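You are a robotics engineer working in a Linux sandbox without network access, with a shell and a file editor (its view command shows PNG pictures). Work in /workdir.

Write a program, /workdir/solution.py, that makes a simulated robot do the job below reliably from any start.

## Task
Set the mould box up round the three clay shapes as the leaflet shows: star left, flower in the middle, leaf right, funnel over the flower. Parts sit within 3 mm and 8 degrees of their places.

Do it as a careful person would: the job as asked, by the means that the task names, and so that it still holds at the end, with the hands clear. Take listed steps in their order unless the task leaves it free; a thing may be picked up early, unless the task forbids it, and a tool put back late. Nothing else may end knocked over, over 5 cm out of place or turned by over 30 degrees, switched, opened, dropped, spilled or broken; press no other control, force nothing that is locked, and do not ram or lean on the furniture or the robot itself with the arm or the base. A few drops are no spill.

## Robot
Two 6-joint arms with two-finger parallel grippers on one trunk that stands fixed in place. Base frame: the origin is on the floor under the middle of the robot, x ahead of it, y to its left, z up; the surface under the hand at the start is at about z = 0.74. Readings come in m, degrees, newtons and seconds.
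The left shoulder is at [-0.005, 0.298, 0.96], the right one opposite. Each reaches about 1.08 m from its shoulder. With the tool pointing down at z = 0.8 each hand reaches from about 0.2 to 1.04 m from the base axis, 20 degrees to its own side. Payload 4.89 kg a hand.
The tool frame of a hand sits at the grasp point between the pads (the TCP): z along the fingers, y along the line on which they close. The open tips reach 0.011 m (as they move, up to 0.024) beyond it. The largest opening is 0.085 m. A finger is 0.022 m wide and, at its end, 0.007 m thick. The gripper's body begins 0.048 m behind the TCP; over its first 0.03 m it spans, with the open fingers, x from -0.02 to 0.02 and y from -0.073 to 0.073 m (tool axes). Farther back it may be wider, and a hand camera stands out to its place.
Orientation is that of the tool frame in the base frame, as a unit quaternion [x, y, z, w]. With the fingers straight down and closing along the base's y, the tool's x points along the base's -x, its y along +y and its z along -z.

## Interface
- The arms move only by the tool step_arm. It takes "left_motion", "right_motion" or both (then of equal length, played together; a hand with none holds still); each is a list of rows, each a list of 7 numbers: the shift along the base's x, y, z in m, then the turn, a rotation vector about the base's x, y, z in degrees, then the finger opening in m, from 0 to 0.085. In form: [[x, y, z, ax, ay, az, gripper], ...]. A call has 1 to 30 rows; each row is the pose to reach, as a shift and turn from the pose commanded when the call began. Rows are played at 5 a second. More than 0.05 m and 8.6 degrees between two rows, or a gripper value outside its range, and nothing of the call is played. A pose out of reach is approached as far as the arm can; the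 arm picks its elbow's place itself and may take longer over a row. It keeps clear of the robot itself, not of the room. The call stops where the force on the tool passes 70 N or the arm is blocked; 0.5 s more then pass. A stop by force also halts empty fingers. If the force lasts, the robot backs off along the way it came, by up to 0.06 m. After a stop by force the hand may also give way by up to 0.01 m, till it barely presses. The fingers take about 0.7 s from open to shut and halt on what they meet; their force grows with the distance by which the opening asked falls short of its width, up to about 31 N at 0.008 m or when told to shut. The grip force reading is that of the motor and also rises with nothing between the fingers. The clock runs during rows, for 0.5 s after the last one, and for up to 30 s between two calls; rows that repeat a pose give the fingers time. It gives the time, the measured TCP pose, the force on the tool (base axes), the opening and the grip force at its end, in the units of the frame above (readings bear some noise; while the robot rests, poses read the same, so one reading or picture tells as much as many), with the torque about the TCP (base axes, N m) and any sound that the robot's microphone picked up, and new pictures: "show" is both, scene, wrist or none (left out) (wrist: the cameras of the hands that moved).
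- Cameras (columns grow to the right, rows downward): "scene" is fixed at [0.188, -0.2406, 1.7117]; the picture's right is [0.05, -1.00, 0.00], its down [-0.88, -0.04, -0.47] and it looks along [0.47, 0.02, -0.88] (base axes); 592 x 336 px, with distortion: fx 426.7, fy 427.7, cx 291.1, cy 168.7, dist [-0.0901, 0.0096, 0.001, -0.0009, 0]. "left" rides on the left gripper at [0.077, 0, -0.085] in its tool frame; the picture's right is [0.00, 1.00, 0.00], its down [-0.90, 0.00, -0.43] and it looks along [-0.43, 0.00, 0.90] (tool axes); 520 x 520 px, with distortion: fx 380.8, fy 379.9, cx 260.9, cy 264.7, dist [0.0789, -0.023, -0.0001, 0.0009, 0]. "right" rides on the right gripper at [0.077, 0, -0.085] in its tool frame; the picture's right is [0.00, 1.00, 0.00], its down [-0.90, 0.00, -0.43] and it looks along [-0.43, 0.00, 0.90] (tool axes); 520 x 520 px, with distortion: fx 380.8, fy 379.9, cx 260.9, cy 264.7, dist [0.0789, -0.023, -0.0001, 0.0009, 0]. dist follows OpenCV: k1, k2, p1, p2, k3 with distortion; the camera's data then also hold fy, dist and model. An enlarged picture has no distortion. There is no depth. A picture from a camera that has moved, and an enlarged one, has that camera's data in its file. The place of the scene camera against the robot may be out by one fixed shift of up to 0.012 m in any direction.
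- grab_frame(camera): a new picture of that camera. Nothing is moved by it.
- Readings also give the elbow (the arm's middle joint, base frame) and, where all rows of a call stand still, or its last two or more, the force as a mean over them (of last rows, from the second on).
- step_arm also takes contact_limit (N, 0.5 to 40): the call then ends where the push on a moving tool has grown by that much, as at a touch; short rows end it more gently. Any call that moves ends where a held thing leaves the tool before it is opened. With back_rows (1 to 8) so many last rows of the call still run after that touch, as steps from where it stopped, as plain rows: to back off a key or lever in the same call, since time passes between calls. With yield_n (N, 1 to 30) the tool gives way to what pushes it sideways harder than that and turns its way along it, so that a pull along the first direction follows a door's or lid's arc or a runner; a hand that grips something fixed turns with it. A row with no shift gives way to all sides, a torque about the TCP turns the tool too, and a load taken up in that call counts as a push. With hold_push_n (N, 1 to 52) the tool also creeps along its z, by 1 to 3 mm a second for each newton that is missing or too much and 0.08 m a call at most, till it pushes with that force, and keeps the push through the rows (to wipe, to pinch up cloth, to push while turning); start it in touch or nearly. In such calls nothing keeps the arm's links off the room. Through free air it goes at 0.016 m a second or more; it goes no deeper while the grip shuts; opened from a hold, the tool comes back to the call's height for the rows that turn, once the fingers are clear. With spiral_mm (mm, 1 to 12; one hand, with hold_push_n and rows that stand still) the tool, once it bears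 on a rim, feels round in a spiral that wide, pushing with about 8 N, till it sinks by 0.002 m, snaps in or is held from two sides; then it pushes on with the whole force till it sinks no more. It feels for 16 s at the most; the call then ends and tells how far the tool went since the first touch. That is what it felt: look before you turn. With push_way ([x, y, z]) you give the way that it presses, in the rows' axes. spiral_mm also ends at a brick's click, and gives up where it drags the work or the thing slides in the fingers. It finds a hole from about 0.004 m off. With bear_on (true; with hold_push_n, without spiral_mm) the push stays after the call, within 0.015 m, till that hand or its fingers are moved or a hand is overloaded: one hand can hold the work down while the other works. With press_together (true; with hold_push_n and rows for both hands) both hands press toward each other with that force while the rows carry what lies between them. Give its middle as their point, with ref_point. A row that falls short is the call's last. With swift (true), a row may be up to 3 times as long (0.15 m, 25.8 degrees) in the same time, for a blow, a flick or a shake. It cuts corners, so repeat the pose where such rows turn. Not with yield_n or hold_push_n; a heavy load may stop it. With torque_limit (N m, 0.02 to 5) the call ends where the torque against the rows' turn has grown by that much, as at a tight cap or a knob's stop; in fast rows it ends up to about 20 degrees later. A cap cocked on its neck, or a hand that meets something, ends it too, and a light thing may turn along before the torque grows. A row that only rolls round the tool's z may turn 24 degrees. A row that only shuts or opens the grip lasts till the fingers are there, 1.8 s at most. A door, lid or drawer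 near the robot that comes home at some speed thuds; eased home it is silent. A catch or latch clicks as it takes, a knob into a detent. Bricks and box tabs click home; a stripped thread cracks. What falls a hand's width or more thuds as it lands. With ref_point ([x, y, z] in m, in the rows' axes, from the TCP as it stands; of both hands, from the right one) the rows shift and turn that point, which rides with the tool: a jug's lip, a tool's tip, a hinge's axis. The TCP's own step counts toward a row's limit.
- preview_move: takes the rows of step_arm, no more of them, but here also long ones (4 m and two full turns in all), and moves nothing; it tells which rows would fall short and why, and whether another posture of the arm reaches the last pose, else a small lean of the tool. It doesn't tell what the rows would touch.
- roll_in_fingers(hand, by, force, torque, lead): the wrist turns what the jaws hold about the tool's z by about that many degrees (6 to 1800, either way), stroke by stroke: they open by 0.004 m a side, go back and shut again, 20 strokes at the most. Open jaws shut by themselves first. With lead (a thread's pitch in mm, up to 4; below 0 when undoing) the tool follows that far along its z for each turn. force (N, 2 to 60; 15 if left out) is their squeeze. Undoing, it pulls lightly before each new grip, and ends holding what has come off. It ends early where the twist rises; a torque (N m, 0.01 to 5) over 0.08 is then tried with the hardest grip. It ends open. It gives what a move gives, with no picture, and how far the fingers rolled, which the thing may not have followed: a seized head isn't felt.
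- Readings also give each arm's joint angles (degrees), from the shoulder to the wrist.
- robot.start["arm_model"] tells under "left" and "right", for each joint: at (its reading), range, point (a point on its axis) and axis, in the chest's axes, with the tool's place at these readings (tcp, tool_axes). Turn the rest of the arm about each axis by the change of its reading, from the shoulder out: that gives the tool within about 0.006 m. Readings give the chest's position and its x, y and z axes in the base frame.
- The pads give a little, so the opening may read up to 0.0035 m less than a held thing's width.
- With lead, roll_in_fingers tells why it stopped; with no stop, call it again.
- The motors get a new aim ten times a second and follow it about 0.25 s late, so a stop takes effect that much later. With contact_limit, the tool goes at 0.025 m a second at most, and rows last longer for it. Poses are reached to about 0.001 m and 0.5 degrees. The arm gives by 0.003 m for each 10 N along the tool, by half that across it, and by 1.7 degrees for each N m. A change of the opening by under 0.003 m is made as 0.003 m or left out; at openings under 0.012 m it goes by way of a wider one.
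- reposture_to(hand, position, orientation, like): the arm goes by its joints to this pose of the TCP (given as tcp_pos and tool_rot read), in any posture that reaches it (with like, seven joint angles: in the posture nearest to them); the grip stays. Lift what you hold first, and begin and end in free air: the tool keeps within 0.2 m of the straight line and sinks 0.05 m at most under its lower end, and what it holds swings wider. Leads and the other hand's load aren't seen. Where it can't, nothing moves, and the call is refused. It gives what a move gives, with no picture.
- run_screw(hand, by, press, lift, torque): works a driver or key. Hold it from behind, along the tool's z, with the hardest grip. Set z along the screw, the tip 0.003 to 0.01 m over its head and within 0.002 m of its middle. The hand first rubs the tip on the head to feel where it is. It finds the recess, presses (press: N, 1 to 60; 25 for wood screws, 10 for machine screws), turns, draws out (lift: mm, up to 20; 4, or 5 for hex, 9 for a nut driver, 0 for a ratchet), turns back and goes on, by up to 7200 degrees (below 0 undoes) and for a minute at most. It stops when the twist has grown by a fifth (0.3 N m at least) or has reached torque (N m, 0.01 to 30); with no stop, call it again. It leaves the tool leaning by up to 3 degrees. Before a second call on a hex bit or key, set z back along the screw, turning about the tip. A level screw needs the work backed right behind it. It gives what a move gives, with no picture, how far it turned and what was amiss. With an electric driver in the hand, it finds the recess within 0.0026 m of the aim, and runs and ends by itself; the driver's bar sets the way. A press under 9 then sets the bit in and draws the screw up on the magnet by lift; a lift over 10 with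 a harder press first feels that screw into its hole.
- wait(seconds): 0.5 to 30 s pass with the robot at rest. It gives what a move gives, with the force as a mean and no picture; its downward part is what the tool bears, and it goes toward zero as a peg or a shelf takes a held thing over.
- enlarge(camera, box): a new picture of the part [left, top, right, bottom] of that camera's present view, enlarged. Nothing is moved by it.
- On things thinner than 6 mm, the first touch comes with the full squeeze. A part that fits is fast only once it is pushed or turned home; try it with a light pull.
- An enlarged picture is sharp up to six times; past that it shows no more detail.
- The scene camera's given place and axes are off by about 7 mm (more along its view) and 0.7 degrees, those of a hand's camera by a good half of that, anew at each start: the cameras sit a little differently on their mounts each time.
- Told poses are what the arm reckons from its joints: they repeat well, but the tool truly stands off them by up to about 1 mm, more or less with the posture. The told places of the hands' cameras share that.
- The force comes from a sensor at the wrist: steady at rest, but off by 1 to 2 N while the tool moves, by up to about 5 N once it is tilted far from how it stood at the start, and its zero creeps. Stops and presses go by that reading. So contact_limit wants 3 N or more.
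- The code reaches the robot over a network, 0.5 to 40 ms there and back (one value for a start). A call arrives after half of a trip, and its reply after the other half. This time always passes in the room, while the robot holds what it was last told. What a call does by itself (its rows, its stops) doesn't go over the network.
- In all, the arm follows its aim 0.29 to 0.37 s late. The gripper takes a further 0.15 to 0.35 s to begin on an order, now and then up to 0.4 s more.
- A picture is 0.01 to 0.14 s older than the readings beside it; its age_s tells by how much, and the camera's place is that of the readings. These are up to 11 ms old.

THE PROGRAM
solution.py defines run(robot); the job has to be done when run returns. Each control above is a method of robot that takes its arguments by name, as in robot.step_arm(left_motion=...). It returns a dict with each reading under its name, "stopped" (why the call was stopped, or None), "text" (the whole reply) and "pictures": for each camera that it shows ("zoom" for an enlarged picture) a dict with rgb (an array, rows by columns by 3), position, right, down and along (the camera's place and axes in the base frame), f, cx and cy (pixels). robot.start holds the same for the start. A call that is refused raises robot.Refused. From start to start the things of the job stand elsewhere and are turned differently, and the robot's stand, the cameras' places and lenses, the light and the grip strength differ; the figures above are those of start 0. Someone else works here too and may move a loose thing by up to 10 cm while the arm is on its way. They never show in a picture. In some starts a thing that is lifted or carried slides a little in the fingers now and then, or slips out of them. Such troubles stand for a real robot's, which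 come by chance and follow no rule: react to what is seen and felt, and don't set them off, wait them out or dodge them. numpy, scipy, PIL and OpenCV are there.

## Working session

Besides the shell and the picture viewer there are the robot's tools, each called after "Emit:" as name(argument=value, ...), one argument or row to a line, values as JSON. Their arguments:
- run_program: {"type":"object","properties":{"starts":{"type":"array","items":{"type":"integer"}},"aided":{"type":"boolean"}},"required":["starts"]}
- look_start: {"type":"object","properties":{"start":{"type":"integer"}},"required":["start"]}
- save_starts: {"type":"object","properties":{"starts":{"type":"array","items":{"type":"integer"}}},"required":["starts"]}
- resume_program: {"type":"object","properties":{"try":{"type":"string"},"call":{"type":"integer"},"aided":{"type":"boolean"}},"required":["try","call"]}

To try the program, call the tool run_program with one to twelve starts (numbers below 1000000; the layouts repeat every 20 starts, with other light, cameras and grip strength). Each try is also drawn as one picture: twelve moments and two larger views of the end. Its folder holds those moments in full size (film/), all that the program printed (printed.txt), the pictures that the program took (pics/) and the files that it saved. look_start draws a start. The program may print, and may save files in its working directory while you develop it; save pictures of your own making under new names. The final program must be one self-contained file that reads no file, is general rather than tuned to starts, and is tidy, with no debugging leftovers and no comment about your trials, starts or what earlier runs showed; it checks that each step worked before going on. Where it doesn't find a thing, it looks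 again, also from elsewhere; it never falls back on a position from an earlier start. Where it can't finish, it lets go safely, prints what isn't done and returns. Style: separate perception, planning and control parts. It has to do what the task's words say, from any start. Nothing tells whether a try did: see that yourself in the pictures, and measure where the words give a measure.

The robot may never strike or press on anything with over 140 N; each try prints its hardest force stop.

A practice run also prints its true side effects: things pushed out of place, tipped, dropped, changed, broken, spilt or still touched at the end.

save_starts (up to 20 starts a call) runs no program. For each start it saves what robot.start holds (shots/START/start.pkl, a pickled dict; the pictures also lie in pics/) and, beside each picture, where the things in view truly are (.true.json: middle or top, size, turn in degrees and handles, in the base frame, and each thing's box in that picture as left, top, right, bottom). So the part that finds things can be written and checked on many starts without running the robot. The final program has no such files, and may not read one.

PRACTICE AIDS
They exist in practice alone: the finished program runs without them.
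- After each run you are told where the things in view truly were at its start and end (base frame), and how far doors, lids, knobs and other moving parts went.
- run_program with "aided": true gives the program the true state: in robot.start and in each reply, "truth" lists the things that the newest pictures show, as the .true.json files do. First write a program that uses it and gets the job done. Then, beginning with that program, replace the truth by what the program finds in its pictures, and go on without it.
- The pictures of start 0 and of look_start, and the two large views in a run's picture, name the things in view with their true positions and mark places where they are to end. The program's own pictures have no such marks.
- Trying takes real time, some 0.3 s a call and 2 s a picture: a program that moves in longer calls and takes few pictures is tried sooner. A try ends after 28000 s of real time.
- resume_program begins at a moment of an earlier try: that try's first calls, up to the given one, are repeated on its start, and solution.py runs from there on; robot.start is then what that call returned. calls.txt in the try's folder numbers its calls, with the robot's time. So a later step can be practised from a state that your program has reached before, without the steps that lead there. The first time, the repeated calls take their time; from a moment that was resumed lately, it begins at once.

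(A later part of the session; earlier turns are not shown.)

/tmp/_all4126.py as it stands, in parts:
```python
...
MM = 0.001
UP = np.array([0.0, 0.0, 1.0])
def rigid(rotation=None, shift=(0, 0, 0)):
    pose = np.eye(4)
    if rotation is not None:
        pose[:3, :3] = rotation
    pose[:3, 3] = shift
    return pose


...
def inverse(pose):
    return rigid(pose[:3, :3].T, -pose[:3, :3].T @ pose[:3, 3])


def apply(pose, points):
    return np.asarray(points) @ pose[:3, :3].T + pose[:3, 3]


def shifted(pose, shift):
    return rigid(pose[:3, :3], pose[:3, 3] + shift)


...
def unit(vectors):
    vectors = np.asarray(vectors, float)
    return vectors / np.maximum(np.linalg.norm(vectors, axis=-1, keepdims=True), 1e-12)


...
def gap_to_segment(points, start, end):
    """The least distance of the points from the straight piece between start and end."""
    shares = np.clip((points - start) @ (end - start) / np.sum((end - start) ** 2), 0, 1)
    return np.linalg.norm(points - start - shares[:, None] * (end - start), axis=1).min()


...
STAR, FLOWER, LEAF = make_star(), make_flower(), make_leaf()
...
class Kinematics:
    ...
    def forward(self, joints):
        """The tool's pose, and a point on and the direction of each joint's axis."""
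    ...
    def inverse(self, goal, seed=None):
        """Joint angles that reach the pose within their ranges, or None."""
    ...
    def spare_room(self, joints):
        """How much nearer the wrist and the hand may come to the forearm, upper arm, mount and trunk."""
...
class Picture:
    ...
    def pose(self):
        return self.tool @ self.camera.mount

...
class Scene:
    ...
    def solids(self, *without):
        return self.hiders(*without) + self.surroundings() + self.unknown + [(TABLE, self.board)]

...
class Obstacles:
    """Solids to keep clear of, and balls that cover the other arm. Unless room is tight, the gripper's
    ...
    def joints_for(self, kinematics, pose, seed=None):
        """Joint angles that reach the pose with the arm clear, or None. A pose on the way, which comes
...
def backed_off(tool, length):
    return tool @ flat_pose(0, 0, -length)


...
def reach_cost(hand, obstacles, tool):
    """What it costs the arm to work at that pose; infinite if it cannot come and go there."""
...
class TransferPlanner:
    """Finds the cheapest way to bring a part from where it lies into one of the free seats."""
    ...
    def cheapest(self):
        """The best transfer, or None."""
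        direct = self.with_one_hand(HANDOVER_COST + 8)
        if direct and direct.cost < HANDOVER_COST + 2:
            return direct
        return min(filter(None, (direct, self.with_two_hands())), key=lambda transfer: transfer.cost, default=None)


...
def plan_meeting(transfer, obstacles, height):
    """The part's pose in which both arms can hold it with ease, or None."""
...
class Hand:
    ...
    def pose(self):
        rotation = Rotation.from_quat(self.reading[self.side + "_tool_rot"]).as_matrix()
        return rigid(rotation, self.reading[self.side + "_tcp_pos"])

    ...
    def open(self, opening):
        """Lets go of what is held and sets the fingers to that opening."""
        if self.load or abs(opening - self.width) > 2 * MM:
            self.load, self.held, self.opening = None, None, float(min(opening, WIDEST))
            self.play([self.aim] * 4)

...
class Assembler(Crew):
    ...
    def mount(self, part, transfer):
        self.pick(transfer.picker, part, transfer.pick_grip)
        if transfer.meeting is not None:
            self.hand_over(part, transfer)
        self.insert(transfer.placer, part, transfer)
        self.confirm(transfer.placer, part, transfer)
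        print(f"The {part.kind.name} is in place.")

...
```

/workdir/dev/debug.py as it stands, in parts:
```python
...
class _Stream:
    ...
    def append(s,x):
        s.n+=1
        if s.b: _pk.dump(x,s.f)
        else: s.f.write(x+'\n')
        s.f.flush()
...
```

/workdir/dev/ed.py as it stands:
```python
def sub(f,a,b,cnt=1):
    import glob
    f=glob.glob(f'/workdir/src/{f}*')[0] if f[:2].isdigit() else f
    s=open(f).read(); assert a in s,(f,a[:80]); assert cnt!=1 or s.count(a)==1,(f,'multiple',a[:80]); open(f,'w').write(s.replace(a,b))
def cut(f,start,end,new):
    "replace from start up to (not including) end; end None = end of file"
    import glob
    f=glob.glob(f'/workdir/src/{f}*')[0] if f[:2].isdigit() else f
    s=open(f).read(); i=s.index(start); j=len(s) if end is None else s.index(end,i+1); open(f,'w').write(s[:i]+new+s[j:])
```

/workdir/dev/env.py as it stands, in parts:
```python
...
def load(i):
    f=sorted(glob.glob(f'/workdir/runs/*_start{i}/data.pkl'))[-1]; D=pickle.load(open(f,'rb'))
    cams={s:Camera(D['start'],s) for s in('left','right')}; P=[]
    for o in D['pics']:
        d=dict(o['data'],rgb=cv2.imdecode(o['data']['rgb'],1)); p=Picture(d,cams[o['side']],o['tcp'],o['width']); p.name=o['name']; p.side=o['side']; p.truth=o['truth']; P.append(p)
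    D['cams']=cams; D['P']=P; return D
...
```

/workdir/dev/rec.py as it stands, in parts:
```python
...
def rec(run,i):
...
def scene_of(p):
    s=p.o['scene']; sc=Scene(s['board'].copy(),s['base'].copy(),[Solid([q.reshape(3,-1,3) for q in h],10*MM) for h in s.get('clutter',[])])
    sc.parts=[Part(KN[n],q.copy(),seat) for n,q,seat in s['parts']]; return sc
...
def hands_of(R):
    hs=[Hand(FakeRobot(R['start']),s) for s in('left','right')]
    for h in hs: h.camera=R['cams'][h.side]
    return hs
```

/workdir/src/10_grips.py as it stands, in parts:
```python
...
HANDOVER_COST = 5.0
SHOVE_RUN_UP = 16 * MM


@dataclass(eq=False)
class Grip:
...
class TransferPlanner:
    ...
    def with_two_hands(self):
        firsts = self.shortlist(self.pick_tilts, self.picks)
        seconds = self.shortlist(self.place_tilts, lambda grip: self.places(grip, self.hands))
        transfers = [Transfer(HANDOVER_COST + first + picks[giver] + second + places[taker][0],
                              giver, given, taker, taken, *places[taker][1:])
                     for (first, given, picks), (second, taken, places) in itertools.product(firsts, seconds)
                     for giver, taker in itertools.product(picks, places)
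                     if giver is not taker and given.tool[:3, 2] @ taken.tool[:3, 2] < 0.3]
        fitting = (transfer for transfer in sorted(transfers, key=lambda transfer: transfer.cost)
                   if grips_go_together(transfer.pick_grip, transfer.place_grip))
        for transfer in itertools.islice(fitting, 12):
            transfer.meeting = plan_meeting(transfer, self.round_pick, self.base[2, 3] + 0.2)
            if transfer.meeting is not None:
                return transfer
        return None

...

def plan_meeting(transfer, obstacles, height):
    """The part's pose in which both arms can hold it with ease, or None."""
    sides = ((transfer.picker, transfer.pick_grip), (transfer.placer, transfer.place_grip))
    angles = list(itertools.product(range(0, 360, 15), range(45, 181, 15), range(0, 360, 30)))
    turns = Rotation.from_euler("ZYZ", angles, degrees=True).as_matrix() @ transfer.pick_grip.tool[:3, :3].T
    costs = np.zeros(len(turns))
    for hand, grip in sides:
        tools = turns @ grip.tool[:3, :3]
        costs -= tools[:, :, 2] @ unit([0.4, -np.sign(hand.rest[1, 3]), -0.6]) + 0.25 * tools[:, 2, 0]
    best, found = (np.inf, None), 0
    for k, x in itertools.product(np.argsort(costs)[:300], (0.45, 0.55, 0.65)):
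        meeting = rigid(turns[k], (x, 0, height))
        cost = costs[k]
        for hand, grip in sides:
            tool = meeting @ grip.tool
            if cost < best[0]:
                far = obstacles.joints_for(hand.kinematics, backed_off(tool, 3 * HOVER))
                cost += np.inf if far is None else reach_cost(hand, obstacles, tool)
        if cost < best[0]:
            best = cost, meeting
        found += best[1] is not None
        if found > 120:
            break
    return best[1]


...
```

```bash
cd /workdir; cat src/03_robot_model.py src/09_paths.py
```

```text
# =============================================================================================
# Models of the robot: gripper shape and arm kinematics
# =============================================================================================

WIDEST = 0.085
PAD_HALF_WIDTH = 11 * MM
LINK_RADIUS = 0.07
TOOL_DOWN = np.diag([-1.0, 1.0, -1.0])


def tip_reach(opening):
    """How far the fingertips reach beyond the TCP; the linkage swings them out as they close."""
    return np.sqrt(0.0575 ** 2 - (opening / 2 - 0.0057) ** 2) - 0.033


def pad_pieces(opening_mm, thickness):
    """The two pads, whose tips have rounded corners."""
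    half, tip = opening_mm / 2, tip_reach(opening_mm * MM) / MM
    outline = [(11, tip - 37.5)] + [(6 + 5 * np.cos(a), tip - 5 + 5 * np.sin(a)) for a in np.radians([0, 30, 60, 90])]
    return [loft(*[(rectangle(-x, x, *sorted((side * half, side * (half + thickness)))), z) for x, z in outline])
            for side in (1, -1)]


@functools.lru_cache(maxsize=None)
def gripper_solid(opening_mm, fingers_only=False):
    """The gripper with its camera, in the tool frame; all but the fingers a little oversize."""
    half, tip = opening_mm / 2, tip_reach(opening_mm * MM) / MM
    pieces = pad_pieces(opening_mm, 7)
    for side in (1, -1):
        def finger(x, y0, y1, z0, z1):
            return block(-x, x, *sorted((side * y0, side * y1)), z0, z1)
        pieces += [finger(7.5, half + 6.5, half + 13.5, tip - 40, tip - 5.5),
                   finger(14, half + 1, half + 32, tip - 56, tip - 36),
                   finger(19.5, 8, max(half + 33, 62), -95, tip - 50)]
    if not fingers_only:
        pieces += [block(-22, 22, -40, 40, -100, -47), turned((46, -165), (46, -86), corners=12),
                   block(40, 107, -21, 21, -126, -78), block(-62, -30, -21, 21, -122, -70)]
    return Solid(pieces, spacing=3 * MM)


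def gripper_at(opening, fingers_only=False):
    return gripper_solid(int(round(opening / MM)), fingers_only)


OPEN_PADS = Solid(pad_pieces(85.2, 6.6), spacing=1 * MM)


class Kinematics:
    """Forward and inverse kinematics of one arm, kept to the posture that it starts in."""

    def __init__(self, start, side):
        model = start["arm_model"][side]
        self.used = [i for i, axis in enumerate(model["axis"]) if any(axis)]
        chest = rigid(np.array(start["chest axes"], float).T, start["chest position"])
        self.rest = np.array(model["at"], float)[self.used]
        self.points = apply(chest, np.array(model["point"], float)[self.used])
        self.axes = unit(np.array(model["axis"], float)[self.used] @ chest[:3, :3].T)
        self.tool = chest @ rigid(Rotation.from_matrix(np.array(model["tool_axes"]).T).as_matrix(), model["tcp"])
        self.low, self.high = (np.array(model["range"], float)[self.used] + [4, -4]).T
        self.low[2] = max(self.low[2], 12)                                 # elbow not stretched
        self.low[4], self.high[4] = 18, min(self.high[4], 162)             # wrist not singular
        self.missed = []                                                   # poses that the arm fell short of

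    def forward(self, joints):
        """The tool's pose, and a point on and the direction of each joint's axis."""
        motion, points, axes = np.eye(4), [], []
        for point, axis, angle in zip(self.points, self.axes, joints - self.rest):
            points.append(apply(motion, point))
            axes.append(motion[:3, :3] @ axis)
            rotation = spin(axis, angle)
            motion = motion @ rigid(rotation, point - rotation @ point)
        return motion @ self.tool, np.array(points), np.array(axes)

    def inverse(self, goal, seed=None):
        """Joint angles that reach the pose within their ranges, or None."""
        joints = np.array(self.rest if seed is None else seed, float)
        for _ in range(40):
            pose, points, axes = self.forward(joints)
            error = np.r_[goal[:3, 3] - pose[:3, 3], 0.3 * cv2.Rodrigues(goal[:3, :3] @ pose[:3, :3].T)[0].ravel()]
            if np.linalg.norm(error) < 0.2 * MM and angle_between(pose, goal) < 1:
                joints[5] = (joints[5] + 180) % 360 - 180
                return joints if np.all((joints >= self.low) & (joints <= self.high)) else None
            jacobian = np.c_[np.cross(axes, pose[:3, 3] - points), 0.3 * axes].T
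            step = np.degrees(np.linalg.solve(jacobian.T @ jacobian + 1e-5 * np.eye(6), jacobian.T @ error))
            joints += step * min(1.0, 25 / (np.abs(step[:5]).max() + 1e-9))
            joints[:5] = np.clip(joints[:5], self.low[:5] - 3, self.high[:5] + 3)
        return None

    def spare_room(self, joints):
        """How much nearer the wrist and the hand may come to the forearm, upper arm, mount and trunk."""
        pose, (mount, shoulder, elbow, *wrist), _ = self.forward(joints)
        hand = np.vstack([wrist, apply(pose, [(0, 0, -0.08), (0.075, 0, -0.1), (0, 0, -0.02)])])
        return min(gap_to_segment(hand[3:], elbow, wrist[0]) - 0.135,
                   gap_to_segment(hand[1:], shoulder, shoulder + elbow - mount) - 0.16,
                   gap_to_segment(hand, mount, mount - 0.3 * UP) - 0.24,
                   gap_to_segment(hand, 0.5 * UP, mount[2] * UP) - 0.27)

    def link_balls(self, joints):
        """Centres of balls of LINK_RADIUS that cover the forearm, the wrist and, last, the gripper's body."""
        pose, points, _ = self.forward(joints)
        elbow, wrist = points[2], points[3]
        chain = [elbow + share * (wrist - elbow) for share in np.linspace(0, 1, 6)]
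        return np.array(chain + [points[4], points[5], points[5] + 0.06 * pose[:3, 2]])
# =============================================================================================
# Planning: clearance, paths and viewpoints
# =============================================================================================

TRAVEL_GAP = 14 * MM


class Trouble(Exception):
    """A step did not work; the message tells what was seen or felt."""


class Obstacles:
    """Solids to keep clear of, and balls that cover the other arm. Unless room is tight, the gripper's
    body keeps as far from the solids as the arm's links do."""

    def __init__(self, solids, balls=(), tight=False):
        self.balls, self.items, self.tight = np.reshape(balls, (-1, 3)), [], tight
        for solid, pose in solids:
            corners = apply(pose, solid.corners)
            self.items.append((solid, inverse(pose), apply(pose, solid.points), corners.min(0), corners.max(0)))

    def gap(self, solid, pose, limit):
        """The least distance between the solid in that pose and the obstacles, up to the limit."""
        def within(points, low, high):
            return points[np.all((points > low - limit) & (points < high + limit), axis=1)]

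        points, back, gap = apply(pose, solid.points), inverse(pose), limit
        low, high = points.min(0), points.max(0)
        for other, other_back, other_points, other_low, other_high in self.items:
            if np.all(other_low < high + limit) and np.all(other_high > low - limit):
                for body, to_body, near in ((other, other_back, within(points, other_low, other_high)),
                                            (solid, back, within(other_points, low, high))):
                    gap = min(gap, body.depth(apply(to_body, near)).min()) if len(near) else gap
        if len(self.balls):
            gap = min(gap, solid.depth(apply(back, self.balls)).min() - LINK_RADIUS)
        return gap

    def point_gaps(self, points, limit):
        """The distance of each point from the solids, up to the limit."""
        gaps = np.full(points.shape[:-1], limit)
        for solid, back, _, low, high in self.items:
            near = np.all((points > low - limit) & (points < high + limit), axis=-1)
            if near.any():
                gaps[near] = np.minimum(gaps[near], solid.depth(apply(back, points[near])))
        return gaps

    def arm_is_clear(self, kinematics, joints):
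        balls = kinematics.link_balls(joints)
        if np.linalg.norm(balls[:, None] - self.balls, axis=2).min(initial=np.inf) < 2 * LINK_RADIUS:
            return False
        balls = balls[:-1] if self.tight else balls
        return all(solid.depth(apply(back, balls)).min() > LINK_RADIUS for solid, back, *_ in self.items)

    def joints_for(self, kinematics, pose, seed=None):
        """Joint angles that reach the pose with the arm clear, or None. A pose on the way, which comes
        with a seed, may be a little more cramped than one to work at."""
        if seed is None and any(apart(pose, missed) < 0.04 for missed in kinematics.missed):
            return None
        joints = kinematics.inverse(pose, seed)
        roomy = joints is not None and kinematics.spare_room(joints) > (0 if seed is None else -0.045)
        return joints if roomy and self.arm_is_clear(kinematics, joints) else None


def backed_off(tool, length):
    return tool @ flat_pose(0, 0, -length)


def plan_travel(hand, goal, obstacles):
    """Waypoints that rise as far as is needed, cross over, and come down to the goal."""
    kinematics, start = hand.kinematics, hand.aim
    bodies = [(gripper_at(hand.opening), np.eye(4))] + ([(hand.load.kind.solid, hand.held)] if hand.load else [])

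    def crossing(ends, first, last, straight):
        count = int(np.ceil(max(distance(*ends) / 0.025, np.abs(last - first).max() / 8, 1)))
        path, joints = [], first
        for share in np.linspace(0, 1, count + 1):
            blend = first + share * (last - first)
            pose = kinematics.forward(blend)[0]
            if straight:
                pose = rigid(pose[:3, :3], between(*ends, share)[:3, 3])
            before, joints = joints, obstacles.joints_for(kinematics, pose, blend)
            if joints is None or np.abs(joints - before)[:5].max() > 20:
                return None
            if any(obstacles.gap(solid, pose @ offset, TRAVEL_GAP) < TRAVEL_GAP for solid, offset in bodies):
                return None
            path.append(pose)
        return path[1:-1]

    for straight in (True, False):
        for level in min(start[2, 3], goal[2, 3]) + np.arange(0, 0.4, 0.015):
            ends = [shifted(pose, UP * max(0, level - pose[2, 3])) for pose in (start, goal)]
            first, last = kinematics.inverse(ends[0], hand.joints), kinematics.inverse(ends[1])
            if first is not None and last is not None:
                path = crossing(ends, first, last, straight)
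                if path is not None:
                    rises, sinks = (distance(end, pose) > 1 * MM for end, pose in zip(ends, (start, goal)))
                    return [ends[0]] * 2 * rises + path + [ends[1]] * 2 * sinks + [goal]
    raise Trouble(f"no clear path for the {hand.side} hand to {goal[:3, 3].round(3)}")


def view_direction(heading, slant):
    return spin("z", heading) @ spin("y", -slant) @ -UP


def view_pose(camera, point, span, heading, slant):
    """The tool pose that looks at the point from span away, slant degrees off the vertical."""
    along = camera.mount[:3, 2]
    rotation = spin("z", heading) @ spin("y", np.degrees(np.arctan2(-along[0], along[2])) - slant) @ TOOL_DOWN
    return rigid(rotation, point - rotation @ (span * along + camera.mount[:3, 3]))


def plan_view(hand, obstacles, point, span, heading, slants, targets=(), hiders=(), earlier=()):
    """The pose nearest to the wished heading and first slant from which the hand sees most of the
    target points, and from another side than the earlier pictures; None if there is none."""
    options = []
    for turn, (rank, slant) in itertools.product(range(-180, 180, 20), enumerate(slants)):
        direction = view_direction(heading + turn, slant)
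        alike = max([direction @ unit(point - picture.pose[:3, 3]) for picture in earlier] + [0.78])
        covered = hidden(np.reshape(targets, (-1, 3)), point - span * direction, hiders)
        cost = abs(turn) / 120 + 0.3 * rank + 12 * (alike - 0.78) + 8 * covered.sum() / max(len(covered), 1)
        options += [(cost + extra, span * factor, heading + turn, slant) for factor, extra in ((1, 0), (1.25, 0.7))]
    for _, *view in sorted(options):
        pose = view_pose(hand.camera, point, *view)
        if obstacles.gap(gripper_at(hand.opening), pose, TRAVEL_GAP) >= TRAVEL_GAP:
            if obstacles.joints_for(hand.kinematics, pose) is not None:
                return pose
    return None
```

```bash
cd /workdir/dev; export PYTHONPATH=.:$PYTHONPATH; cat > q2.py <<'E'
from rec import *
import time
R=rec('024',71); hs=hands_of(R); p=R['P'][58]; sc=scene_of(p)
q=[q for q in sc.parts if q.kind is STAR][0]
T=TransferPlanner(sc,q,hs)
t=time.time(); r=T.cheapest(); print(r and (r.cost,r.picker.side,r.meeting),time.time()-t)
if r:
  pickle.dump((r.picker.side,r.pick_grip.tool,r.place_grip.tool,r.meeting),open('/tmp/m.pkl','wb'))
E
SRC=/tmp/src_021 timeout 500 python3 q2.py
cat > q3.py <<'E'
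from rec import *
R=rec('024',71); hs=hands_of(R); p=R['P'][58]; sc=scene_of(p)
side,g1,g2,m=pickle.load(open('/tmp/m.pkl','rb'))
H={h.side:h for h in hs}; a=H[side]; b=[h for h in hs if h is not a][0]
def terms(k,joints):
    pose, (mount, shoulder, elbow, *wrist), _ = k.forward(joints)
    hand = np.vstack([wrist, apply(pose, [(0, 0, -0.08), (0.075, 0, -0.1), (0, 0, -0.02)])])
    return np.array([gap_to_segment(hand[3:], elbow, wrist[0]) - 0.135,
                   gap_to_segment(hand[1:], shoulder, shoulder + elbow - mount) - 0.16,
                   gap_to_segment(hand, mount, mount - 0.3 * UP) - 0.24,
                   gap_to_segment(hand, 0.5 * UP, mount[2] * UP) - 0.27])
for h,g in((a,g1),(b,g2)):
    t=m@g
    for n,pose in(('at',t),('far',backed_off(t,.12)),('back',backed_off(t,.04)),('up',shifted(t,.09*UP))):
        j=h.kinematics.inverse(pose); print(h.side,n,pose[:3,3],pose[:3,2],pose[:3,0],j,j is not None and terms(h.kinematics,j))
E
timeout 200 python3 q3.py
```

```text
(np.float64(6.671086596494684), 'right', array([[-0.129, -0.866,  0.483,  0.55 ],
       [-0.224,  0.5  ,  0.837,  0.   ],
       [-0.966, -0.   , -0.259,  0.973],
       [ 0.   ,  0.   ,  0.   ,  1.   ]])) 4.4553515911102295
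right at [ 0.538 -0.021  0.98 ] [ 0.483  0.837 -0.259] [0.129 0.224 0.966] [  9.499  31.695 129.55  228.402  41.812 162.561] [0.153 0.142 0.109 0.176]
right far [ 0.48  -0.122  1.011] [ 0.483  0.837 -0.259] [0.129 0.224 0.966] [ -7.388  16.419 147.191 218.738  26.916 148.134] [ 0.163  0.053 -0.007  0.172]
right back [ 0.518 -0.055  0.99 ] [ 0.483  0.837 -0.259] [0.129 0.224 0.966] [  4.74   27.454 135.458 227.729  37.462 159.524] [0.157 0.115 0.071 0.174]
right up [ 0.538 -0.021  1.07 ] [ 0.483  0.837 -0.259] [0.129 0.224 0.966] [  9.499  17.715 128.14  213.013  41.811 162.563] [0.153 0.148 0.119 0.184]
left at [0.563 0.022 0.967] [-0.483 -0.837  0.259] [-0.685  0.545  0.483] [  5.579  56.84   64.601  -1.508  28.411 -89.687] [0.102 0.124 0.33  0.304]
left far [0.621 0.123 0.935] [-0.483 -0.837  0.259] [-0.685  0.545  0.483] [ -3.332  62.077  57.938   4.028  36.179 -81.477] [0.086 0.12  0.344 0.376]
left back [0.582 0.056 0.956] [-0.483 -0.837  0.259] [-0.685  0.545  0.483] [  2.472  58.142  63.232   1.272  31.06  -86.411] [0.097 0.124 0.332 0.326]
left up [0.563 0.022 1.057] [-0.483 -0.837  0.259] [-0.685  0.545  0.483] [  5.579  50.654  62.075 -10.22   28.411 -89.688] [0.094 0.106 0.34  0.311]
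```

```bash
cd /workdir/dev; export PYTHONPATH=.:$PYTHONPATH; cat > q4.py <<'E'
from rec import *
import time
R=rec('024',71); hs=hands_of(R); p=R['P'][58]; sc=scene_of(p)
side,g1,g2,m=pickle.load(open('/tmp/m.pkl','rb'))
q=[q for q in sc.parts if q.kind is STAR][0]
obstacles=Obstacles(sc.solids(q))
H={h.side:h for h in hs}; a=H[side]; b=[h for h in hs if h is not a][0]
sides=((a,g1),(b,g2))
angles = list(itertools.product(range(0, 360, 15), range(45, 181, 15), range(0, 360, 30)))
turns = Rotation.from_euler("ZYZ", angles, degrees=True).as_matrix() @ g1[:3, :3].T
costs = np.zeros(len(turns))
for hand, g in sides:
    tools = turns @ g[:3, :3]
    costs -= tools[:, :, 2] @ unit([0.4, -np.sign(hand.rest[1, 3]), -0.6]) + 0.25 * tools[:, 2, 0]
order=np.argsort(costs)
for x,y,z in [(.45,0,.2),(.55,0,.2),(.65,0,.2),(.75,0,.2),(.55,0,.27),(.65,0,.27),(.55,.1,.2),(.55,-.1,.2),(.65,.1,.27),(.65,-.1,.27)]:
    t=time.time(); out=[]
    for n,k in enumerate(order[:700]):
        meeting=rigid(turns[k],(x,y,sc.base[2,3]+z)); c=costs[k]; sp=[]
        for hand,g in sides:
            tool=meeting@g
            j=obstacles.joints_for(hand.kinematics,tool)
            far=None if j is None else obstacles.joints_for(hand.kinematics,backed_off(tool,.12),j)
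            c+=np.inf if far is None else reach_cost(hand,obstacles,tool)
            if c==np.inf: break
            sp.append(hand.kinematics.spare_room(far))
        if c<np.inf: out.append((round(c,2),n,round(min(sp),3)))
    print((x,y,z),len(out),'in300',sum(o[1]<300 for o in out),'roomy',sum(o[2]>0 for o in out),[tuple(map(float,o)) for o in sorted(out)[:3]],round(time.time()-t))
E
timeout 500 python3 q4.py; grep -n "def \|class " ../src/11_hand.py ../src/12_looking.py
```

```text
(0.45, 0, 0.2) 0 in300 0 roomy 0 [] 5
(0.55, 0, 0.2) 20 in300 12 roomy 0 [(-1.25, 71.0, -0.007), (-1.2, 65.0, -0.008), (-1.19, 45.0, -0.008)] 6
(0.65, 0, 0.2) 0 in300 0 roomy 0 [] 6
(0.75, 0, 0.2) 0 in300 0 roomy 0 [] 6
(0.55, 0, 0.27) 107 in300 59 roomy 67 [(-1.31, 96.0, -0.016), (-1.27, 122.0, 0.059), (-1.25, 71.0, 0.012)] 6
(0.65, 0, 0.27) 20 in300 14 roomy 20 [(-1.08, 30.0, 0.092), (-1.03, 36.0, 0.111), (-1.02, 29.0, 0.121)] 6
(0.55, 0.1, 0.2) 30 in300 20 roomy 30 [(-1.52, 30.0, 0.082), (-1.48, 46.0, 0.058), (-1.47, 71.0, 0.058)] 5
(0.55, -0.1, 0.2) 11 in300 7 roomy 11 [(-1.41, 65.0, 0.057), (-1.4, 45.0, 0.057), (-1.32, 109.0, 0.057)] 5
(0.65, 0.1, 0.27) 37 in300 27 roomy 37 [(-1.46, 30.0, 0.078), (-1.34, 39.0, 0.101), (-1.33, 85.0, 0.076)] 6
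(0.65, -0.1, 0.27) 19 in300 15 roomy 19 [(-1.4, 29.0, 0.126), (-1.4, 36.0, 0.101), (-1.3, 83.0, 0.078)] 6
../src/11_hand.py:9:class Hand:
../src/11_hand.py:10:    def __init__(self, robot, side):
../src/11_hand.py:20:    def pose(self):
../src/11_hand.py:25:    def joints(self):
../src/11_hand.py:29:    def width(self):
../src/11_hand.py:32:    def has_lost_load(self):
../src/11_hand.py:35:    def heading_to(self, point):
../src/11_hand.py:40:    def play(self, poses, **options):
../src/11_hand.py:57:    def rows_through(self, goals, stride):
../src/11_hand.py:65:    def move(self, *goals, stride=0.03):
../src/11_hand.py:81:    def creep(self, goal, stride=2.5 * MM, limit=TOUCH):
../src/11_hand.py:89:    def open(self, opening):
../src/11_hand.py:95:    def shut_on(self, part, grip):
../src/11_hand.py:105:    def look(self, point=None, half_width=None):
../src/12_looking.py:17:class Crew:
../src/12_looking.py:20:    def __init__(self, robot):
../src/12_looking.py:25:    def other(self, hand):
../src/12_looking.py:28:    def nearer_hand(self, point):
../src/12_looking.py:31:    def obstacles(self, hand, with_other=False):
../src/12_looking.py:39:    def park(self, hand):
../src/12_looking.py:43:    def travel(self, hand, goal):
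../src/12_looking.py:51:    def view(self, hand, point, span, heading, slants, half_width=None, **wishes):
../src/12_looking.py:60:    def find_kit(self, attempt):
../src/12_looking.py:87:    def sweep(self, views):
../src/12_looking.py:96:    def survey(self):
../src/12_looking.py:116:    def find_missing(self, pictures):
../src/12_looking.py:127:    def mould_pictures(self):
../src/12_looking.py:134:    def search_mould(self):
../src/12_looking.py:141:    def refit_base(self, pictures, slack, reach):
../src/12_looking.py:153:    def close_ups(self, hand, point, kind, part=None):
../src/12_looking.py:164:    def measure(self, hand, part):
../src/12_looking.py:187:    def find_peg(self, hand, part, close_ups):
```

```bash
cd /workdir; cat src/11_hand.py src/12_looking.py
```

```text
# =============================================================================================
# Control: one arm with its gripper and camera
# =============================================================================================

TOUCH = 4.5     # N
FELL_SHORT = "it fell short of its goal"


class Hand:
    def __init__(self, robot, side):
        self.robot, self.side = robot, side
        self.kinematics = Kinematics(robot.start, side)
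        self.camera = Camera(robot.start, side)
        self.reading = robot.start
        self.aim, self.opening = self.pose, min(WIDEST, self.width)
        self.load = self.held = None        # the part in the fingers, and its pose in the tool frame
        self.rest = rigid(TOOL_DOWN, (0.42, 0.55 if side == "left" else -0.55, 1.07))

    @property
    def pose(self):
        rotation = Rotation.from_quat(self.reading[self.side + "_tool_rot"]).as_matrix()
        return rigid(rotation, self.reading[self.side + "_tcp_pos"])

    @property
    def joints(self):
        return np.array(self.reading[self.side + "_joint angles"], float)[self.kinematics.used]

    @property
    def width(self):
        return float(self.reading[self.side + "_width"])

    def has_lost_load(self):
        return self.load is not None and self.width < self.opening - 3.5 * MM

    def heading_to(self, point):
        """The direction (degrees) in which the arm points when it reaches for the point."""
        x, y, _ = point - self.kinematics.points[0]
        return float(np.degrees(np.arctan2(y, x)))

    def play(self, poses, **options):
        """Plays poses as rows; returns why the robot stopped early, or None."""
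        poses = list(poses)
        while poses:
            count = 1
            while count < min(30, len(poses)) and angle_between(self.aim, poses[count]) < 160:
                count += 1
            order = 0.0 if self.load else self.opening
            rows = [np.r_[pose[:3, 3] - self.aim[:3, 3], turn_between(self.aim, pose), order].tolist()
                    for pose in poses[:count]]
            self.reading = self.robot.step_arm(**{self.side + "_motion": rows}, **options)
            self.aim, poses = poses[count - 1], poses[count:]
            if self.reading["stopped"] or apart(self.pose, self.aim) > 20 * MM:
                self.aim = self.pose
                return self.reading["stopped"] or FELL_SHORT
        return None

    def rows_through(self, goals, stride):
        poses, last = [], self.aim
        for goal in goals:
            count = int(np.ceil(max(distance(last, goal) / stride, angle_between(last, goal) / 8.2, 1e-6)))
            poses += [between(last, goal, (k + 1) / count) for k in range(count)]
            last = goal
        return poses

    def move(self, *goals, stride=0.03):
        """Goes along straight lines through the goals in free air, easing into the last one; comes back
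        the same way if the arm cannot get there."""
        poses = [self.aim] + self.rows_through(goals, stride)
        stopped = self.play(poses[1:-1] + [between(*poses[-2:], 0.8), poses[-1], poses[-1]])
        if stopped == FELL_SHORT:
            self.kinematics.missed.append(poses[-1])
            passed = np.argmin([apart(self.pose, pose) for pose in poses])
            self.play(self.rows_through(poses[:max(passed, 1)][::-1], stride))
        if self.has_lost_load():
            raise Trouble(f"the {self.load.kind.name} has left the {self.side} hand")
        if stopped:
            raise Trouble(f"the {self.side} hand was stopped: {stopped}")
        if apart(self.pose, self.aim) > 5 * MM:
            self.aim = self.pose

    def creep(self, goal, stride=2.5 * MM, limit=TOUCH):
        """Goes slowly from where the tool reads to the goal; returns whether it touched on the way."""
        self.aim = self.pose
        stopped = self.play(self.rows_through([goal], stride) + [goal], contact_limit=limit)
        if self.has_lost_load():
            raise Trouble(f"the {self.load.kind.name} has left the {self.side} hand")
        return bool(stopped)

    def open(self, opening):
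        """Lets go of what is held and sets the fingers to that opening."""
        if self.load or abs(opening - self.width) > 2 * MM:
            self.load, self.held, self.opening = None, None, float(min(opening, WIDEST))
            self.play([self.aim] * 4)

    def shut_on(self, part, grip):
        """Takes hold of the part; its width between the fingers tells whether that worked."""
        self.load, self.held = part, inverse(grip.tool)
        self.play([self.aim] * 5)
        self.opening = self.width
        if abs(self.width - grip.width) > 3 * MM:
            message = f"the fingers shut to {self.width / MM:.1f} mm on a {part.kind.name} of {grip.width / MM:.1f} mm"
            self.open(max(self.width, grip.width) + PICK_ROOM)
            raise Trouble(message)

    def look(self, point=None, half_width=None):
        """The whole view, or an enlargement that shows half_width round the point."""
        camera = self.camera
        if point is None:
            data = self.robot.grab_frame(camera=self.side)["pictures"][self.side]
        else:
            local = apply(inverse(self.pose @ camera.mount), point)
            local[2] = max(local[2], 0.03)
            half = np.clip(camera.f * half_width / local[2], camera.size.min() / 12, camera.size.min() / 2 - 6)
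            middle = np.clip(local[:2] / local[2] * camera.f + camera.centre, half, camera.size - half)
            box = [int(value) for value in np.r_[middle - half, middle + half]]
            data = self.robot.enlarge(camera=self.side, box=box)["pictures"]["zoom"]
        return Picture(data, camera, self.pose[:3, 3], self.width)
# =============================================================================================
# Control: moving the two hands about and looking
# =============================================================================================

OVERVIEWS = ((0.62, 0.15), (0.62, -0.2), (0.75, -0.3), (0.75, 0.25), (0.48, -0.3), (0.48, 0.25))
CALIBRATION_VIEWS = ((0.27, 0, 45), (0.26, 80, 30), (0.26, -80, 30), (0.25, 0, 12))     # span, turn, slant
STOCK_VIEWS = (                                                                          # x, y, heading, slant
    (0.04, 0.2, -80, 30), (-0.08, 0.2, 0, 30), (-0.02, 0.28, 80, 15), (-0.08, 0.02, 80, 30), (0.04, -0.14, 80, 30),
    (-0.08, -0.22, 80, 15), (-0.08, -0.22, 0, 30), (0.04, -0.3, -80, 30), (-0.02, -0.06, -80, 15))
WIDER_VIEWS = (
    (0, 0, 0, 2), (0, 0.22, 0, 2), (0, -0.22, 0, 2), (-0.05, 0.42, 80, 15), (-0.05, -0.42, -80, 15),
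    (-0.27, 0.33, 80, 10), (-0.27, 0.11, 80, 10), (-0.27, -0.11, -80, 10), (-0.27, -0.33, -80, 10))
MOULD_VIEWS = ((0, 35), (80, 25), (-80, 25), (0, 8))                                     # heading, slant
UNKNOWN_GROUND = Solid([block(0, 1500, -1000, 1000, 0, 950)], 500 * MM)


class Crew:
    """The two hands and what they know of the scene."""

    def __init__(self, robot):
        self.hands = self.left, self.right = Hand(robot, "left"), Hand(robot, "right")
        self.scene = None
        self.surveys = 0

    def other(self, hand):
        return self.right if hand is self.left else self.left

    def nearer_hand(self, point):
        return min(self.hands, key=lambda hand: np.linalg.norm(point - hand.kinematics.points[0]))

    def obstacles(self, hand, with_other=False):
        other = self.other(hand)
        solids = self.scene.solids(hand.load, other.load) if self.scene else [(UNKNOWN_GROUND, np.eye(4))]
        if not with_other:
            return Obstacles(solids)
        solids += [(gripper_at(other.opening), other.pose), (other.load.kind.solid, other.pose @ other.held)]
        return Obstacles(solids, other.kinematics.link_balls(other.joints))

    def park(self, hand):
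        if distance(hand.aim, hand.rest) > 0.01:
            hand.move(*plan_travel(hand, hand.rest, self.obstacles(hand)), stride=0.045)

    def travel(self, hand, goal):
        """Takes the hand to the goal, after the other one has made room unless it holds something."""
        other = self.other(hand)
        if not other.load:
            self.park(other)
        path = plan_travel(hand, goal, self.obstacles(hand, with_other=bool(other.load)))
        hand.move(*path, stride=0.03 if hand.load else 0.045)

    def view(self, hand, point, span, heading, slants, half_width=None, **wishes):
        """A list with a picture of the point from about that side; empty if the hand finds no view."""
        hand.open(WIDEST)
        pose = plan_view(hand, self.obstacles(hand), point, span, heading, slants, **wishes)
        if pose is None:
            return []
        self.travel(hand, pose)
        return [hand.look(None if half_width is None else point, half_width)]

    def find_kit(self, attempt):
        """Finds the board and the base, and calibrates both hand cameras on the base."""
        self.scene, overview, base = None, [], None
        aside = (0, 20, -20)[attempt % 3]
        for x, y in OVERVIEWS:
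            point = np.array([x, y, TABLE_HEIGHT])
            overview += self.view(self.nearer_hand(point), point, 0.52, aside, (10, 20, 30))
            board = find_board(overview) if len(overview) > 1 + attempt % 4 else None
            base = None if board is None else find_base(overview, board)
            if base is not None:
                break
        if base is None:
            raise Trouble("the board with the base is not in view")
        self.scene = Scene(board, base, find_clutter(overview, board), unknown=[(UNKNOWN_PARTS, board)])
        for hand in self.right, self.left:
            middle, pictures = self.scene.base[:3, 3], []
            for span, turn, slant in CALIBRATION_VIEWS:
                heading = hand.heading_to(middle) + turn + aside
                pictures += self.view(hand, middle, span, heading, (slant, slant + 10), 0.115)
            fit = calibrate(hand.camera, self.scene.base, pictures, hand.look())
            if fit.support < max(0.76 - 0.05 * attempt, 0.6):
                raise Trouble(f"the base does not match its model in the {hand.side} camera")
            self.scene.base = fit.pose
        board[2, 3] = self.scene.base[2, 3] - BASE_HEIGHT
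        self.scene.board = best_of(fit_pose(BOARD, board @ place(x, 0), overview, LEVEL, reaches=2.5 * COARSE_TO_FINE)
                                   for x in (0, -10, 10)).pose

    def sweep(self, views):
        """Pictures of the board from those views, at each survey from a little elsewhere."""
        turn, span = ((-25, 0.34), (0, 0.38), (25, 0.44))[self.surveys % 3]
        pictures = []
        for x, y, heading, slant in views:
            hand = self.left if y > -0.04 else self.right
            pictures += self.view(hand, apply(self.scene.board, [x, y, 0]), span, heading + turn, (slant, slant + 10))
        return pictures

    def survey(self):
        """Looks over the whole board and lists the parts; looks closer and farther out for those it misses."""
        scene = self.scene
        scene.unknown = [(UNKNOWN_PARTS, scene.board)]
        self.surveys += 1
        pictures = self.sweep(STOCK_VIEWS)
        if not self.refit_base(pictures, LEVEL, 8 * MM):
            base = find_base(pictures, scene.board)
            scene.move_base(scene.base if base is None else base)
            if not self.refit_base(pictures, LEVEL, 10 * MM):
                raise Trouble("the base is not in view")
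        scene.clutter = find_clutter(pictures, scene.board)
        recheck_parts(scene, pictures)
        self.find_missing(pictures)
        if any(scene.missing(kind) for kind in KINDS):
            self.find_missing(self.sweep(WIDER_VIEWS))
        if any(scene.missing(kind) for kind in KINDS) and scene.on_mould():
            self.search_mould()
        scene.unknown = []

    def find_missing(self, pictures):
        """Adds the parts that the pictures show, with a close look at what they leave unexplained."""
        scene = self.scene
        take_stock(scene, pictures)
        for colour in COLOURS:
            for spot in unexplained_spots(scene, colour, pictures):
                kinds = [kind for kind in KINDS if kind.colour == colour and scene.missing(kind)]
                if kinds and not scene.holds(spot, colour):
                    largest = max(kinds, key=lambda kind: kind.solid.radius)
                    identify(scene, colour, [(spot, self.close_ups(self.nearer_hand(spot), spot, largest))])

    def mould_pictures(self):
        """Enlarged pictures of the mould from all round."""
        middle, pictures = self.scene.base[:3, 3] + 0.03 * UP, []
        for turn, slant in MOULD_VIEWS:
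            pictures += self.view(self.right, middle, 0.28, turn, (slant, slant + 10), 0.11)
        return pictures

    def search_mould(self):
        """Looks for the missing parts among those on the mould, where colours cannot tell them apart."""
        scene, pictures = self.scene, self.mould_pictures()
        spots = apply(scene.base, np.array(list(itertools.product((-16, 16), (-45, -15, 15, 45), [25]))) * MM)
        for colour in COLOURS:
            identify(scene, colour, [(spot, best_pictures(spot, pictures, scene.hiders())) for spot in spots], 0.62)

    def refit_base(self, pictures, slack, reach):
        """Moves the base, with what sits on it, to where the pictures show it, if they do."""
        scene = self.scene
        seated = [part for part in scene.parts if part.seat is not None]
        mould = make_mould(tuple((part.kind, part.seat) for part in seated))
        fit = best_of(fit_pose(mould, scene.base, pictures, slack, scene.part_solids(*seated), reaches)
                      for reaches in (COARSE_TO_FINE[2:], np.geomspace(reach, COARSE_TO_FINE[-1], 6)))
        if fit.support > LEAST_SUPPORT * fit.in_sight and fit.seen > 30:
            scene.move_base(fit.pose)
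            return True
        return False

    def close_ups(self, hand, point, kind, part=None):
        """Two enlarged pictures of a part of that kind at the point, from different sides."""
        targets = apply(part.pose, kind.solid.points[::15]) if part else point[None]
        hiders, pictures = self.scene.hiders(part), []
        for turn in (-35, 40):
            pictures += self.view(hand, point, viewing_span(kind), hand.heading_to(point) + turn, (35, 25, 48, 12),
                                  kind.solid.radius + 0.018, targets=targets, hiders=hiders, earlier=pictures)
        if not pictures:
            raise Trouble(f"the {hand.side} hand finds no view of the {kind.name}")
        return pictures

    def measure(self, hand, part):
        """Finds the part's exact pose from close by, with the way its peg lies."""
        scene, kind = self.scene, part.kind
        pictures, hiders = self.close_ups(hand, part.middle, kind, part), scene.hiders(part)
        near_seat = scene.is_near_seat(part)
        slides = (0, -7, 7, -14, 14) if kind in WALLS and not near_seat else (0,)
        fit = best_of(fit_pose(kind.solid, part.pose @ place(x, 0), pictures, NEARBY, hiders) for x in slides)
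        unmistakable = kind in WALLS or kind in (CLIP, BRIDGE) and near_seat
        if not unmistakable or fit.support < 0.75 * fit.in_sight:
            fresh = search_pose(kind, part.middle, pictures, hiders)
            fit = fresh if fresh.support > fit.support + 0.03 else fit
        if not is_credible(scene, kind, fit, pictures):
            scene.parts.remove(part)
            raise Trouble(f"the {kind.name} is no longer where it was")
        part.pose, part.measured = fit.pose, True
        if scene.is_near_seat(part):
            self.refit_base([hand.look(part.middle, 0.1)], BASE_DRIFT, 4 * MM)
            scene.settle(part)
        if kind is STUD:
            part.pose = with_level_x(part.pose)
        if kind.look_alikes and not turn_peg_by_slot(scene, part):
            self.find_peg(hand, part, pictures)

    def find_peg(self, hand, part, close_ups):
        """Looks under a shape, from low down, until the pictures show which way its peg lies."""
        scene, low_views = self.scene, []
        for turn in (0, 50, -50):
            if turn_peg_by_sight(scene, part, close_ups + low_views):
                return
            peg = apply(part.pose, PEG_SOLID.points[::3])
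            low_views += self.view(hand, peg.mean(0), 0.24, hand.heading_to(part.middle) + turn, (70, 58, 78, 45), 0.03,
                                   targets=peg, hiders=scene.hiders(), earlier=low_views)
        turn_peg_by_sight(scene, part, close_ups + low_views)
```

```bash
cd /workdir/dev; export PYTHONPATH=.:$PYTHONPATH; cp -r ../src /tmp/src_024; cat > e1.py <<'E'
from ed import *
sub('10','''SHOVE_RUN_UP = 16 * MM
''','''SHOVE_RUN_UP = 16 * MM
LOW_MEETINGS = [(x, 0, 0.2) for x in (0.45, 0.55, 0.65)]        # heights count from the top of the base
HIGH_MEETINGS = [(x, y, 0.27) for x in (0.55, 0.65) for y in (0, 0.1, -0.1)]
''')
sub('10','''            transfer.meeting = plan_meeting(transfer, self.round_pick, self.base[2, 3] + 0.2)
            if transfer.meeting is not None:
                return transfer
''','''            for points in LOW_MEETINGS, HIGH_MEETINGS:
                transfer.meeting = plan_meeting(transfer, self.round_pick, points + self.base[2, 3] * UP)
                if transfer.meeting is not None:
                    return transfer
''')
sub('10','''def plan_meeting(transfer, obstacles, height):
    """The part's pose in which both arms can hold it with ease, or None."""''','''def plan_meeting(transfer, obstacles, points):
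    """The part's pose, at one of the points, in which both arms can hold it with ease; or None."""''')
sub('10','''    for k, x in itertools.product(np.argsort(costs)[:300], (0.45, 0.55, 0.65)):
        meeting = rigid(turns[k], (x, 0, height))
''','''    for k, point in itertools.product(np.argsort(costs)[:300], points):
        meeting = rigid(turns[k], point)
''')
E
python3 e1.py; timeout 300 python3 q2.py; timeout 100 python3 q3.py; cd ../runs; grep -nE "TROUBLE|PLAN|ANYPICK|TEXT|done|TOUCH|stop|survey" 024_start72/log.txt | sed -n 25,90p | cut -c1-200
```

```text
(np.float64(6.671086596494684), 'right', array([[-0.433, -0.75 ,  0.5  ,  0.55 ],
       [ 0.25 ,  0.433,  0.866,  0.1  ],
       [-0.866,  0.5  , -0.   ,  1.043],
       [ 0.   ,  0.   ,  0.   ,  1.   ]])) 10.25807237625122
right at [0.537 0.078 1.043] [0.5   0.866 0.   ] [ 0.433 -0.25   0.866] [  21.992   38.209  115.215  243.425   51.993 -150.007] [0.133 0.195 0.198 0.167]
right far [ 0.477 -0.026  1.043] [0.5   0.866 0.   ] [ 0.433 -0.25   0.866] [   9.321   31.502  133.708  255.223   39.304 -149.993] [0.13  0.123 0.082 0.157]
right back [0.517 0.043 1.043] [0.5   0.866 0.   ] [ 0.433 -0.25   0.866] [  18.491   35.721  121.597  247.32    48.492 -150.006] [0.132 0.174 0.159 0.16 ]
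right up [0.537 0.078 1.133] [0.5   0.866 0.   ] [ 0.433 -0.25   0.866] [  21.992   26.949  114.247  231.198   51.993 -150.007] [0.144 0.197 0.204 0.173]
left at [0.563 0.123 1.043] [-0.5   -0.866  0.   ] [-0.433  0.25   0.866] [ -4.32   37.062  76.305  23.395  34.301 -29.977] [0.101 0.165 0.335 0.326]
left far [0.623 0.227 1.043] [-0.5   -0.866  0.   ] [-0.433  0.25   0.866] [-12.688  44.513  63.228  17.744  42.681 -29.997] [0.083 0.141 0.365 0.414]
left back [0.583 0.158 1.043] [-0.5   -0.866  0.   ] [-0.433  0.25   0.866] [ -7.298  39.188  72.639  21.847  37.279 -29.984] [0.095 0.157 0.342 0.354]
left up [0.563 0.123 1.133] [-0.5   -0.866  0.   ] [-0.433  0.25   0.866] [ -4.316  33.196  68.882  12.083  34.309 -29.996] [0.095 0.148 0.364 0.345]
275:[486s cpu62] done insert call 240
281:[486s cpu62] done mount call 242
288:[500s cpu62] PLAN long wall cost 0.4 left->left w 6/6 gripcost 0.1 tilt 1/0 seat 1 tcp [-0.   0.  59.4]
304:[530s cpu63] done insert call 265
310:[530s cpu63] done mount call 267
317:[539s cpu64] PLAN short wall cost 0.2 right->right w 6/6 gripcost 0.1 tilt 1/0 seat 0 tcp [-0.   0.  59.4]
324:[565s cpu64] STOPPED stopped in row 9 (right hand): the held thing left the tool; the commanded pose is now the measured one call 282
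325:[565s cpu64] TROUBLE in advance/mount/insert/travel the short wall has left the right hand
354:[616s cpu69] survey [('long wall', 0, 718, -30, 787, 0), ('long wall', 1, 637, -30, 787, 0), ('short wall', None, 748, 190, 778, 0), ('stud', 0, 651, -51, 775, 0), ('stud', 1, 703, -9, 775, 0), ('
361:[634s cpu69] PLAN short wall cost 0.4 left->left w 6/6 gripcost 0.1 tilt 1/0 seat 0 tcp [-0.   0.  59.4]
381:[673s cpu70] done insert call 330
387:[673s cpu70] done mount call 332
394:[688s cpu71] PLAN short wall cost 0.2 left->left w 6/6 gripcost 0.1 tilt 0/0 seat 1 tcp [-0.   0.  59.4]
414:[725s cpu71] done insert call 357
424:[741s cpu72] done mount call 367
428:[756s cpu74] PLAN clip cost 0.4 right->right w 18/18 gripcost 0.2 tilt 0/0 seat 0 tcp [21.5  0.  27.4]
446:[776s cpu74] TROUBLE in advance/mount/insert/measure_seat the clip has shifted in the fingers too far to be set in
447:[793s cpu74]   stop: stopped in row 5 (right hand): the force on the tool changed by as muc
448:[793s cpu74]   creep TOUCH err [ 0.08  0.66 34.28] 0.24 F [2.1 2.9 3.1] call 386
449:[797s cpu74] done put_down call 388
483:[841s cpu79] survey [('long wall', 0, 718, -26, 788, 0), ('long wall', 1, 637, -26, 788, 0), ('short wall', 1, 677, -94, 788, 0), ('stud', 0, 651, -47, 776, 0), ('stud', 1, 704, -5, 776, 0), ('cli
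487:[855s cpu80] PLAN clip cost 6.8 right->right w 18/18 gripcost 0.3 tilt 60/30 seat 0 tcp [29.8  0.  25.6]
507:[896s cpu81] done insert call 433
513:[896s cpu81] done mount call 435
517:[912s cpu83] PLAN clip cost 0.3 left->left w 18/18 gripcost 0.2 tilt 0/0 seat 1 tcp [ 0.  21.5 27.4]
537:[942s cpu84] done insert call 459
543:[942s cpu84] done mount call 461
547:[960s cpu85] PLAN clip cost 0.2 right->right w 18/18 gripcost 0.2 tilt 1/0 seat 2 tcp [21.5  0.  27.4]
567:[994s cpu86] done insert call 485
573:[994s cpu87] done mount call 487
577:[1003s cpu89] PLAN clip cost 2.4 right->right w 18/18 gripcost 1.2 tilt 16/15 seat 3 tcp [ 0.  20.3 28.4]
597:[1044s cpu90] done insert call 511
603:[1044s cpu90] done mount call 513
607:[1060s cpu92] PLAN bridge cost 0.2 right->right w 46/46 gripcost 0.0 tilt 0/0 seat 0 tcp [ 0.   0.  51.8]
639:[1092s cpu93] done insert call 537
645:[1092s cpu94] done mount call 539
670:[1111s cpu97] done final_check call 549
```

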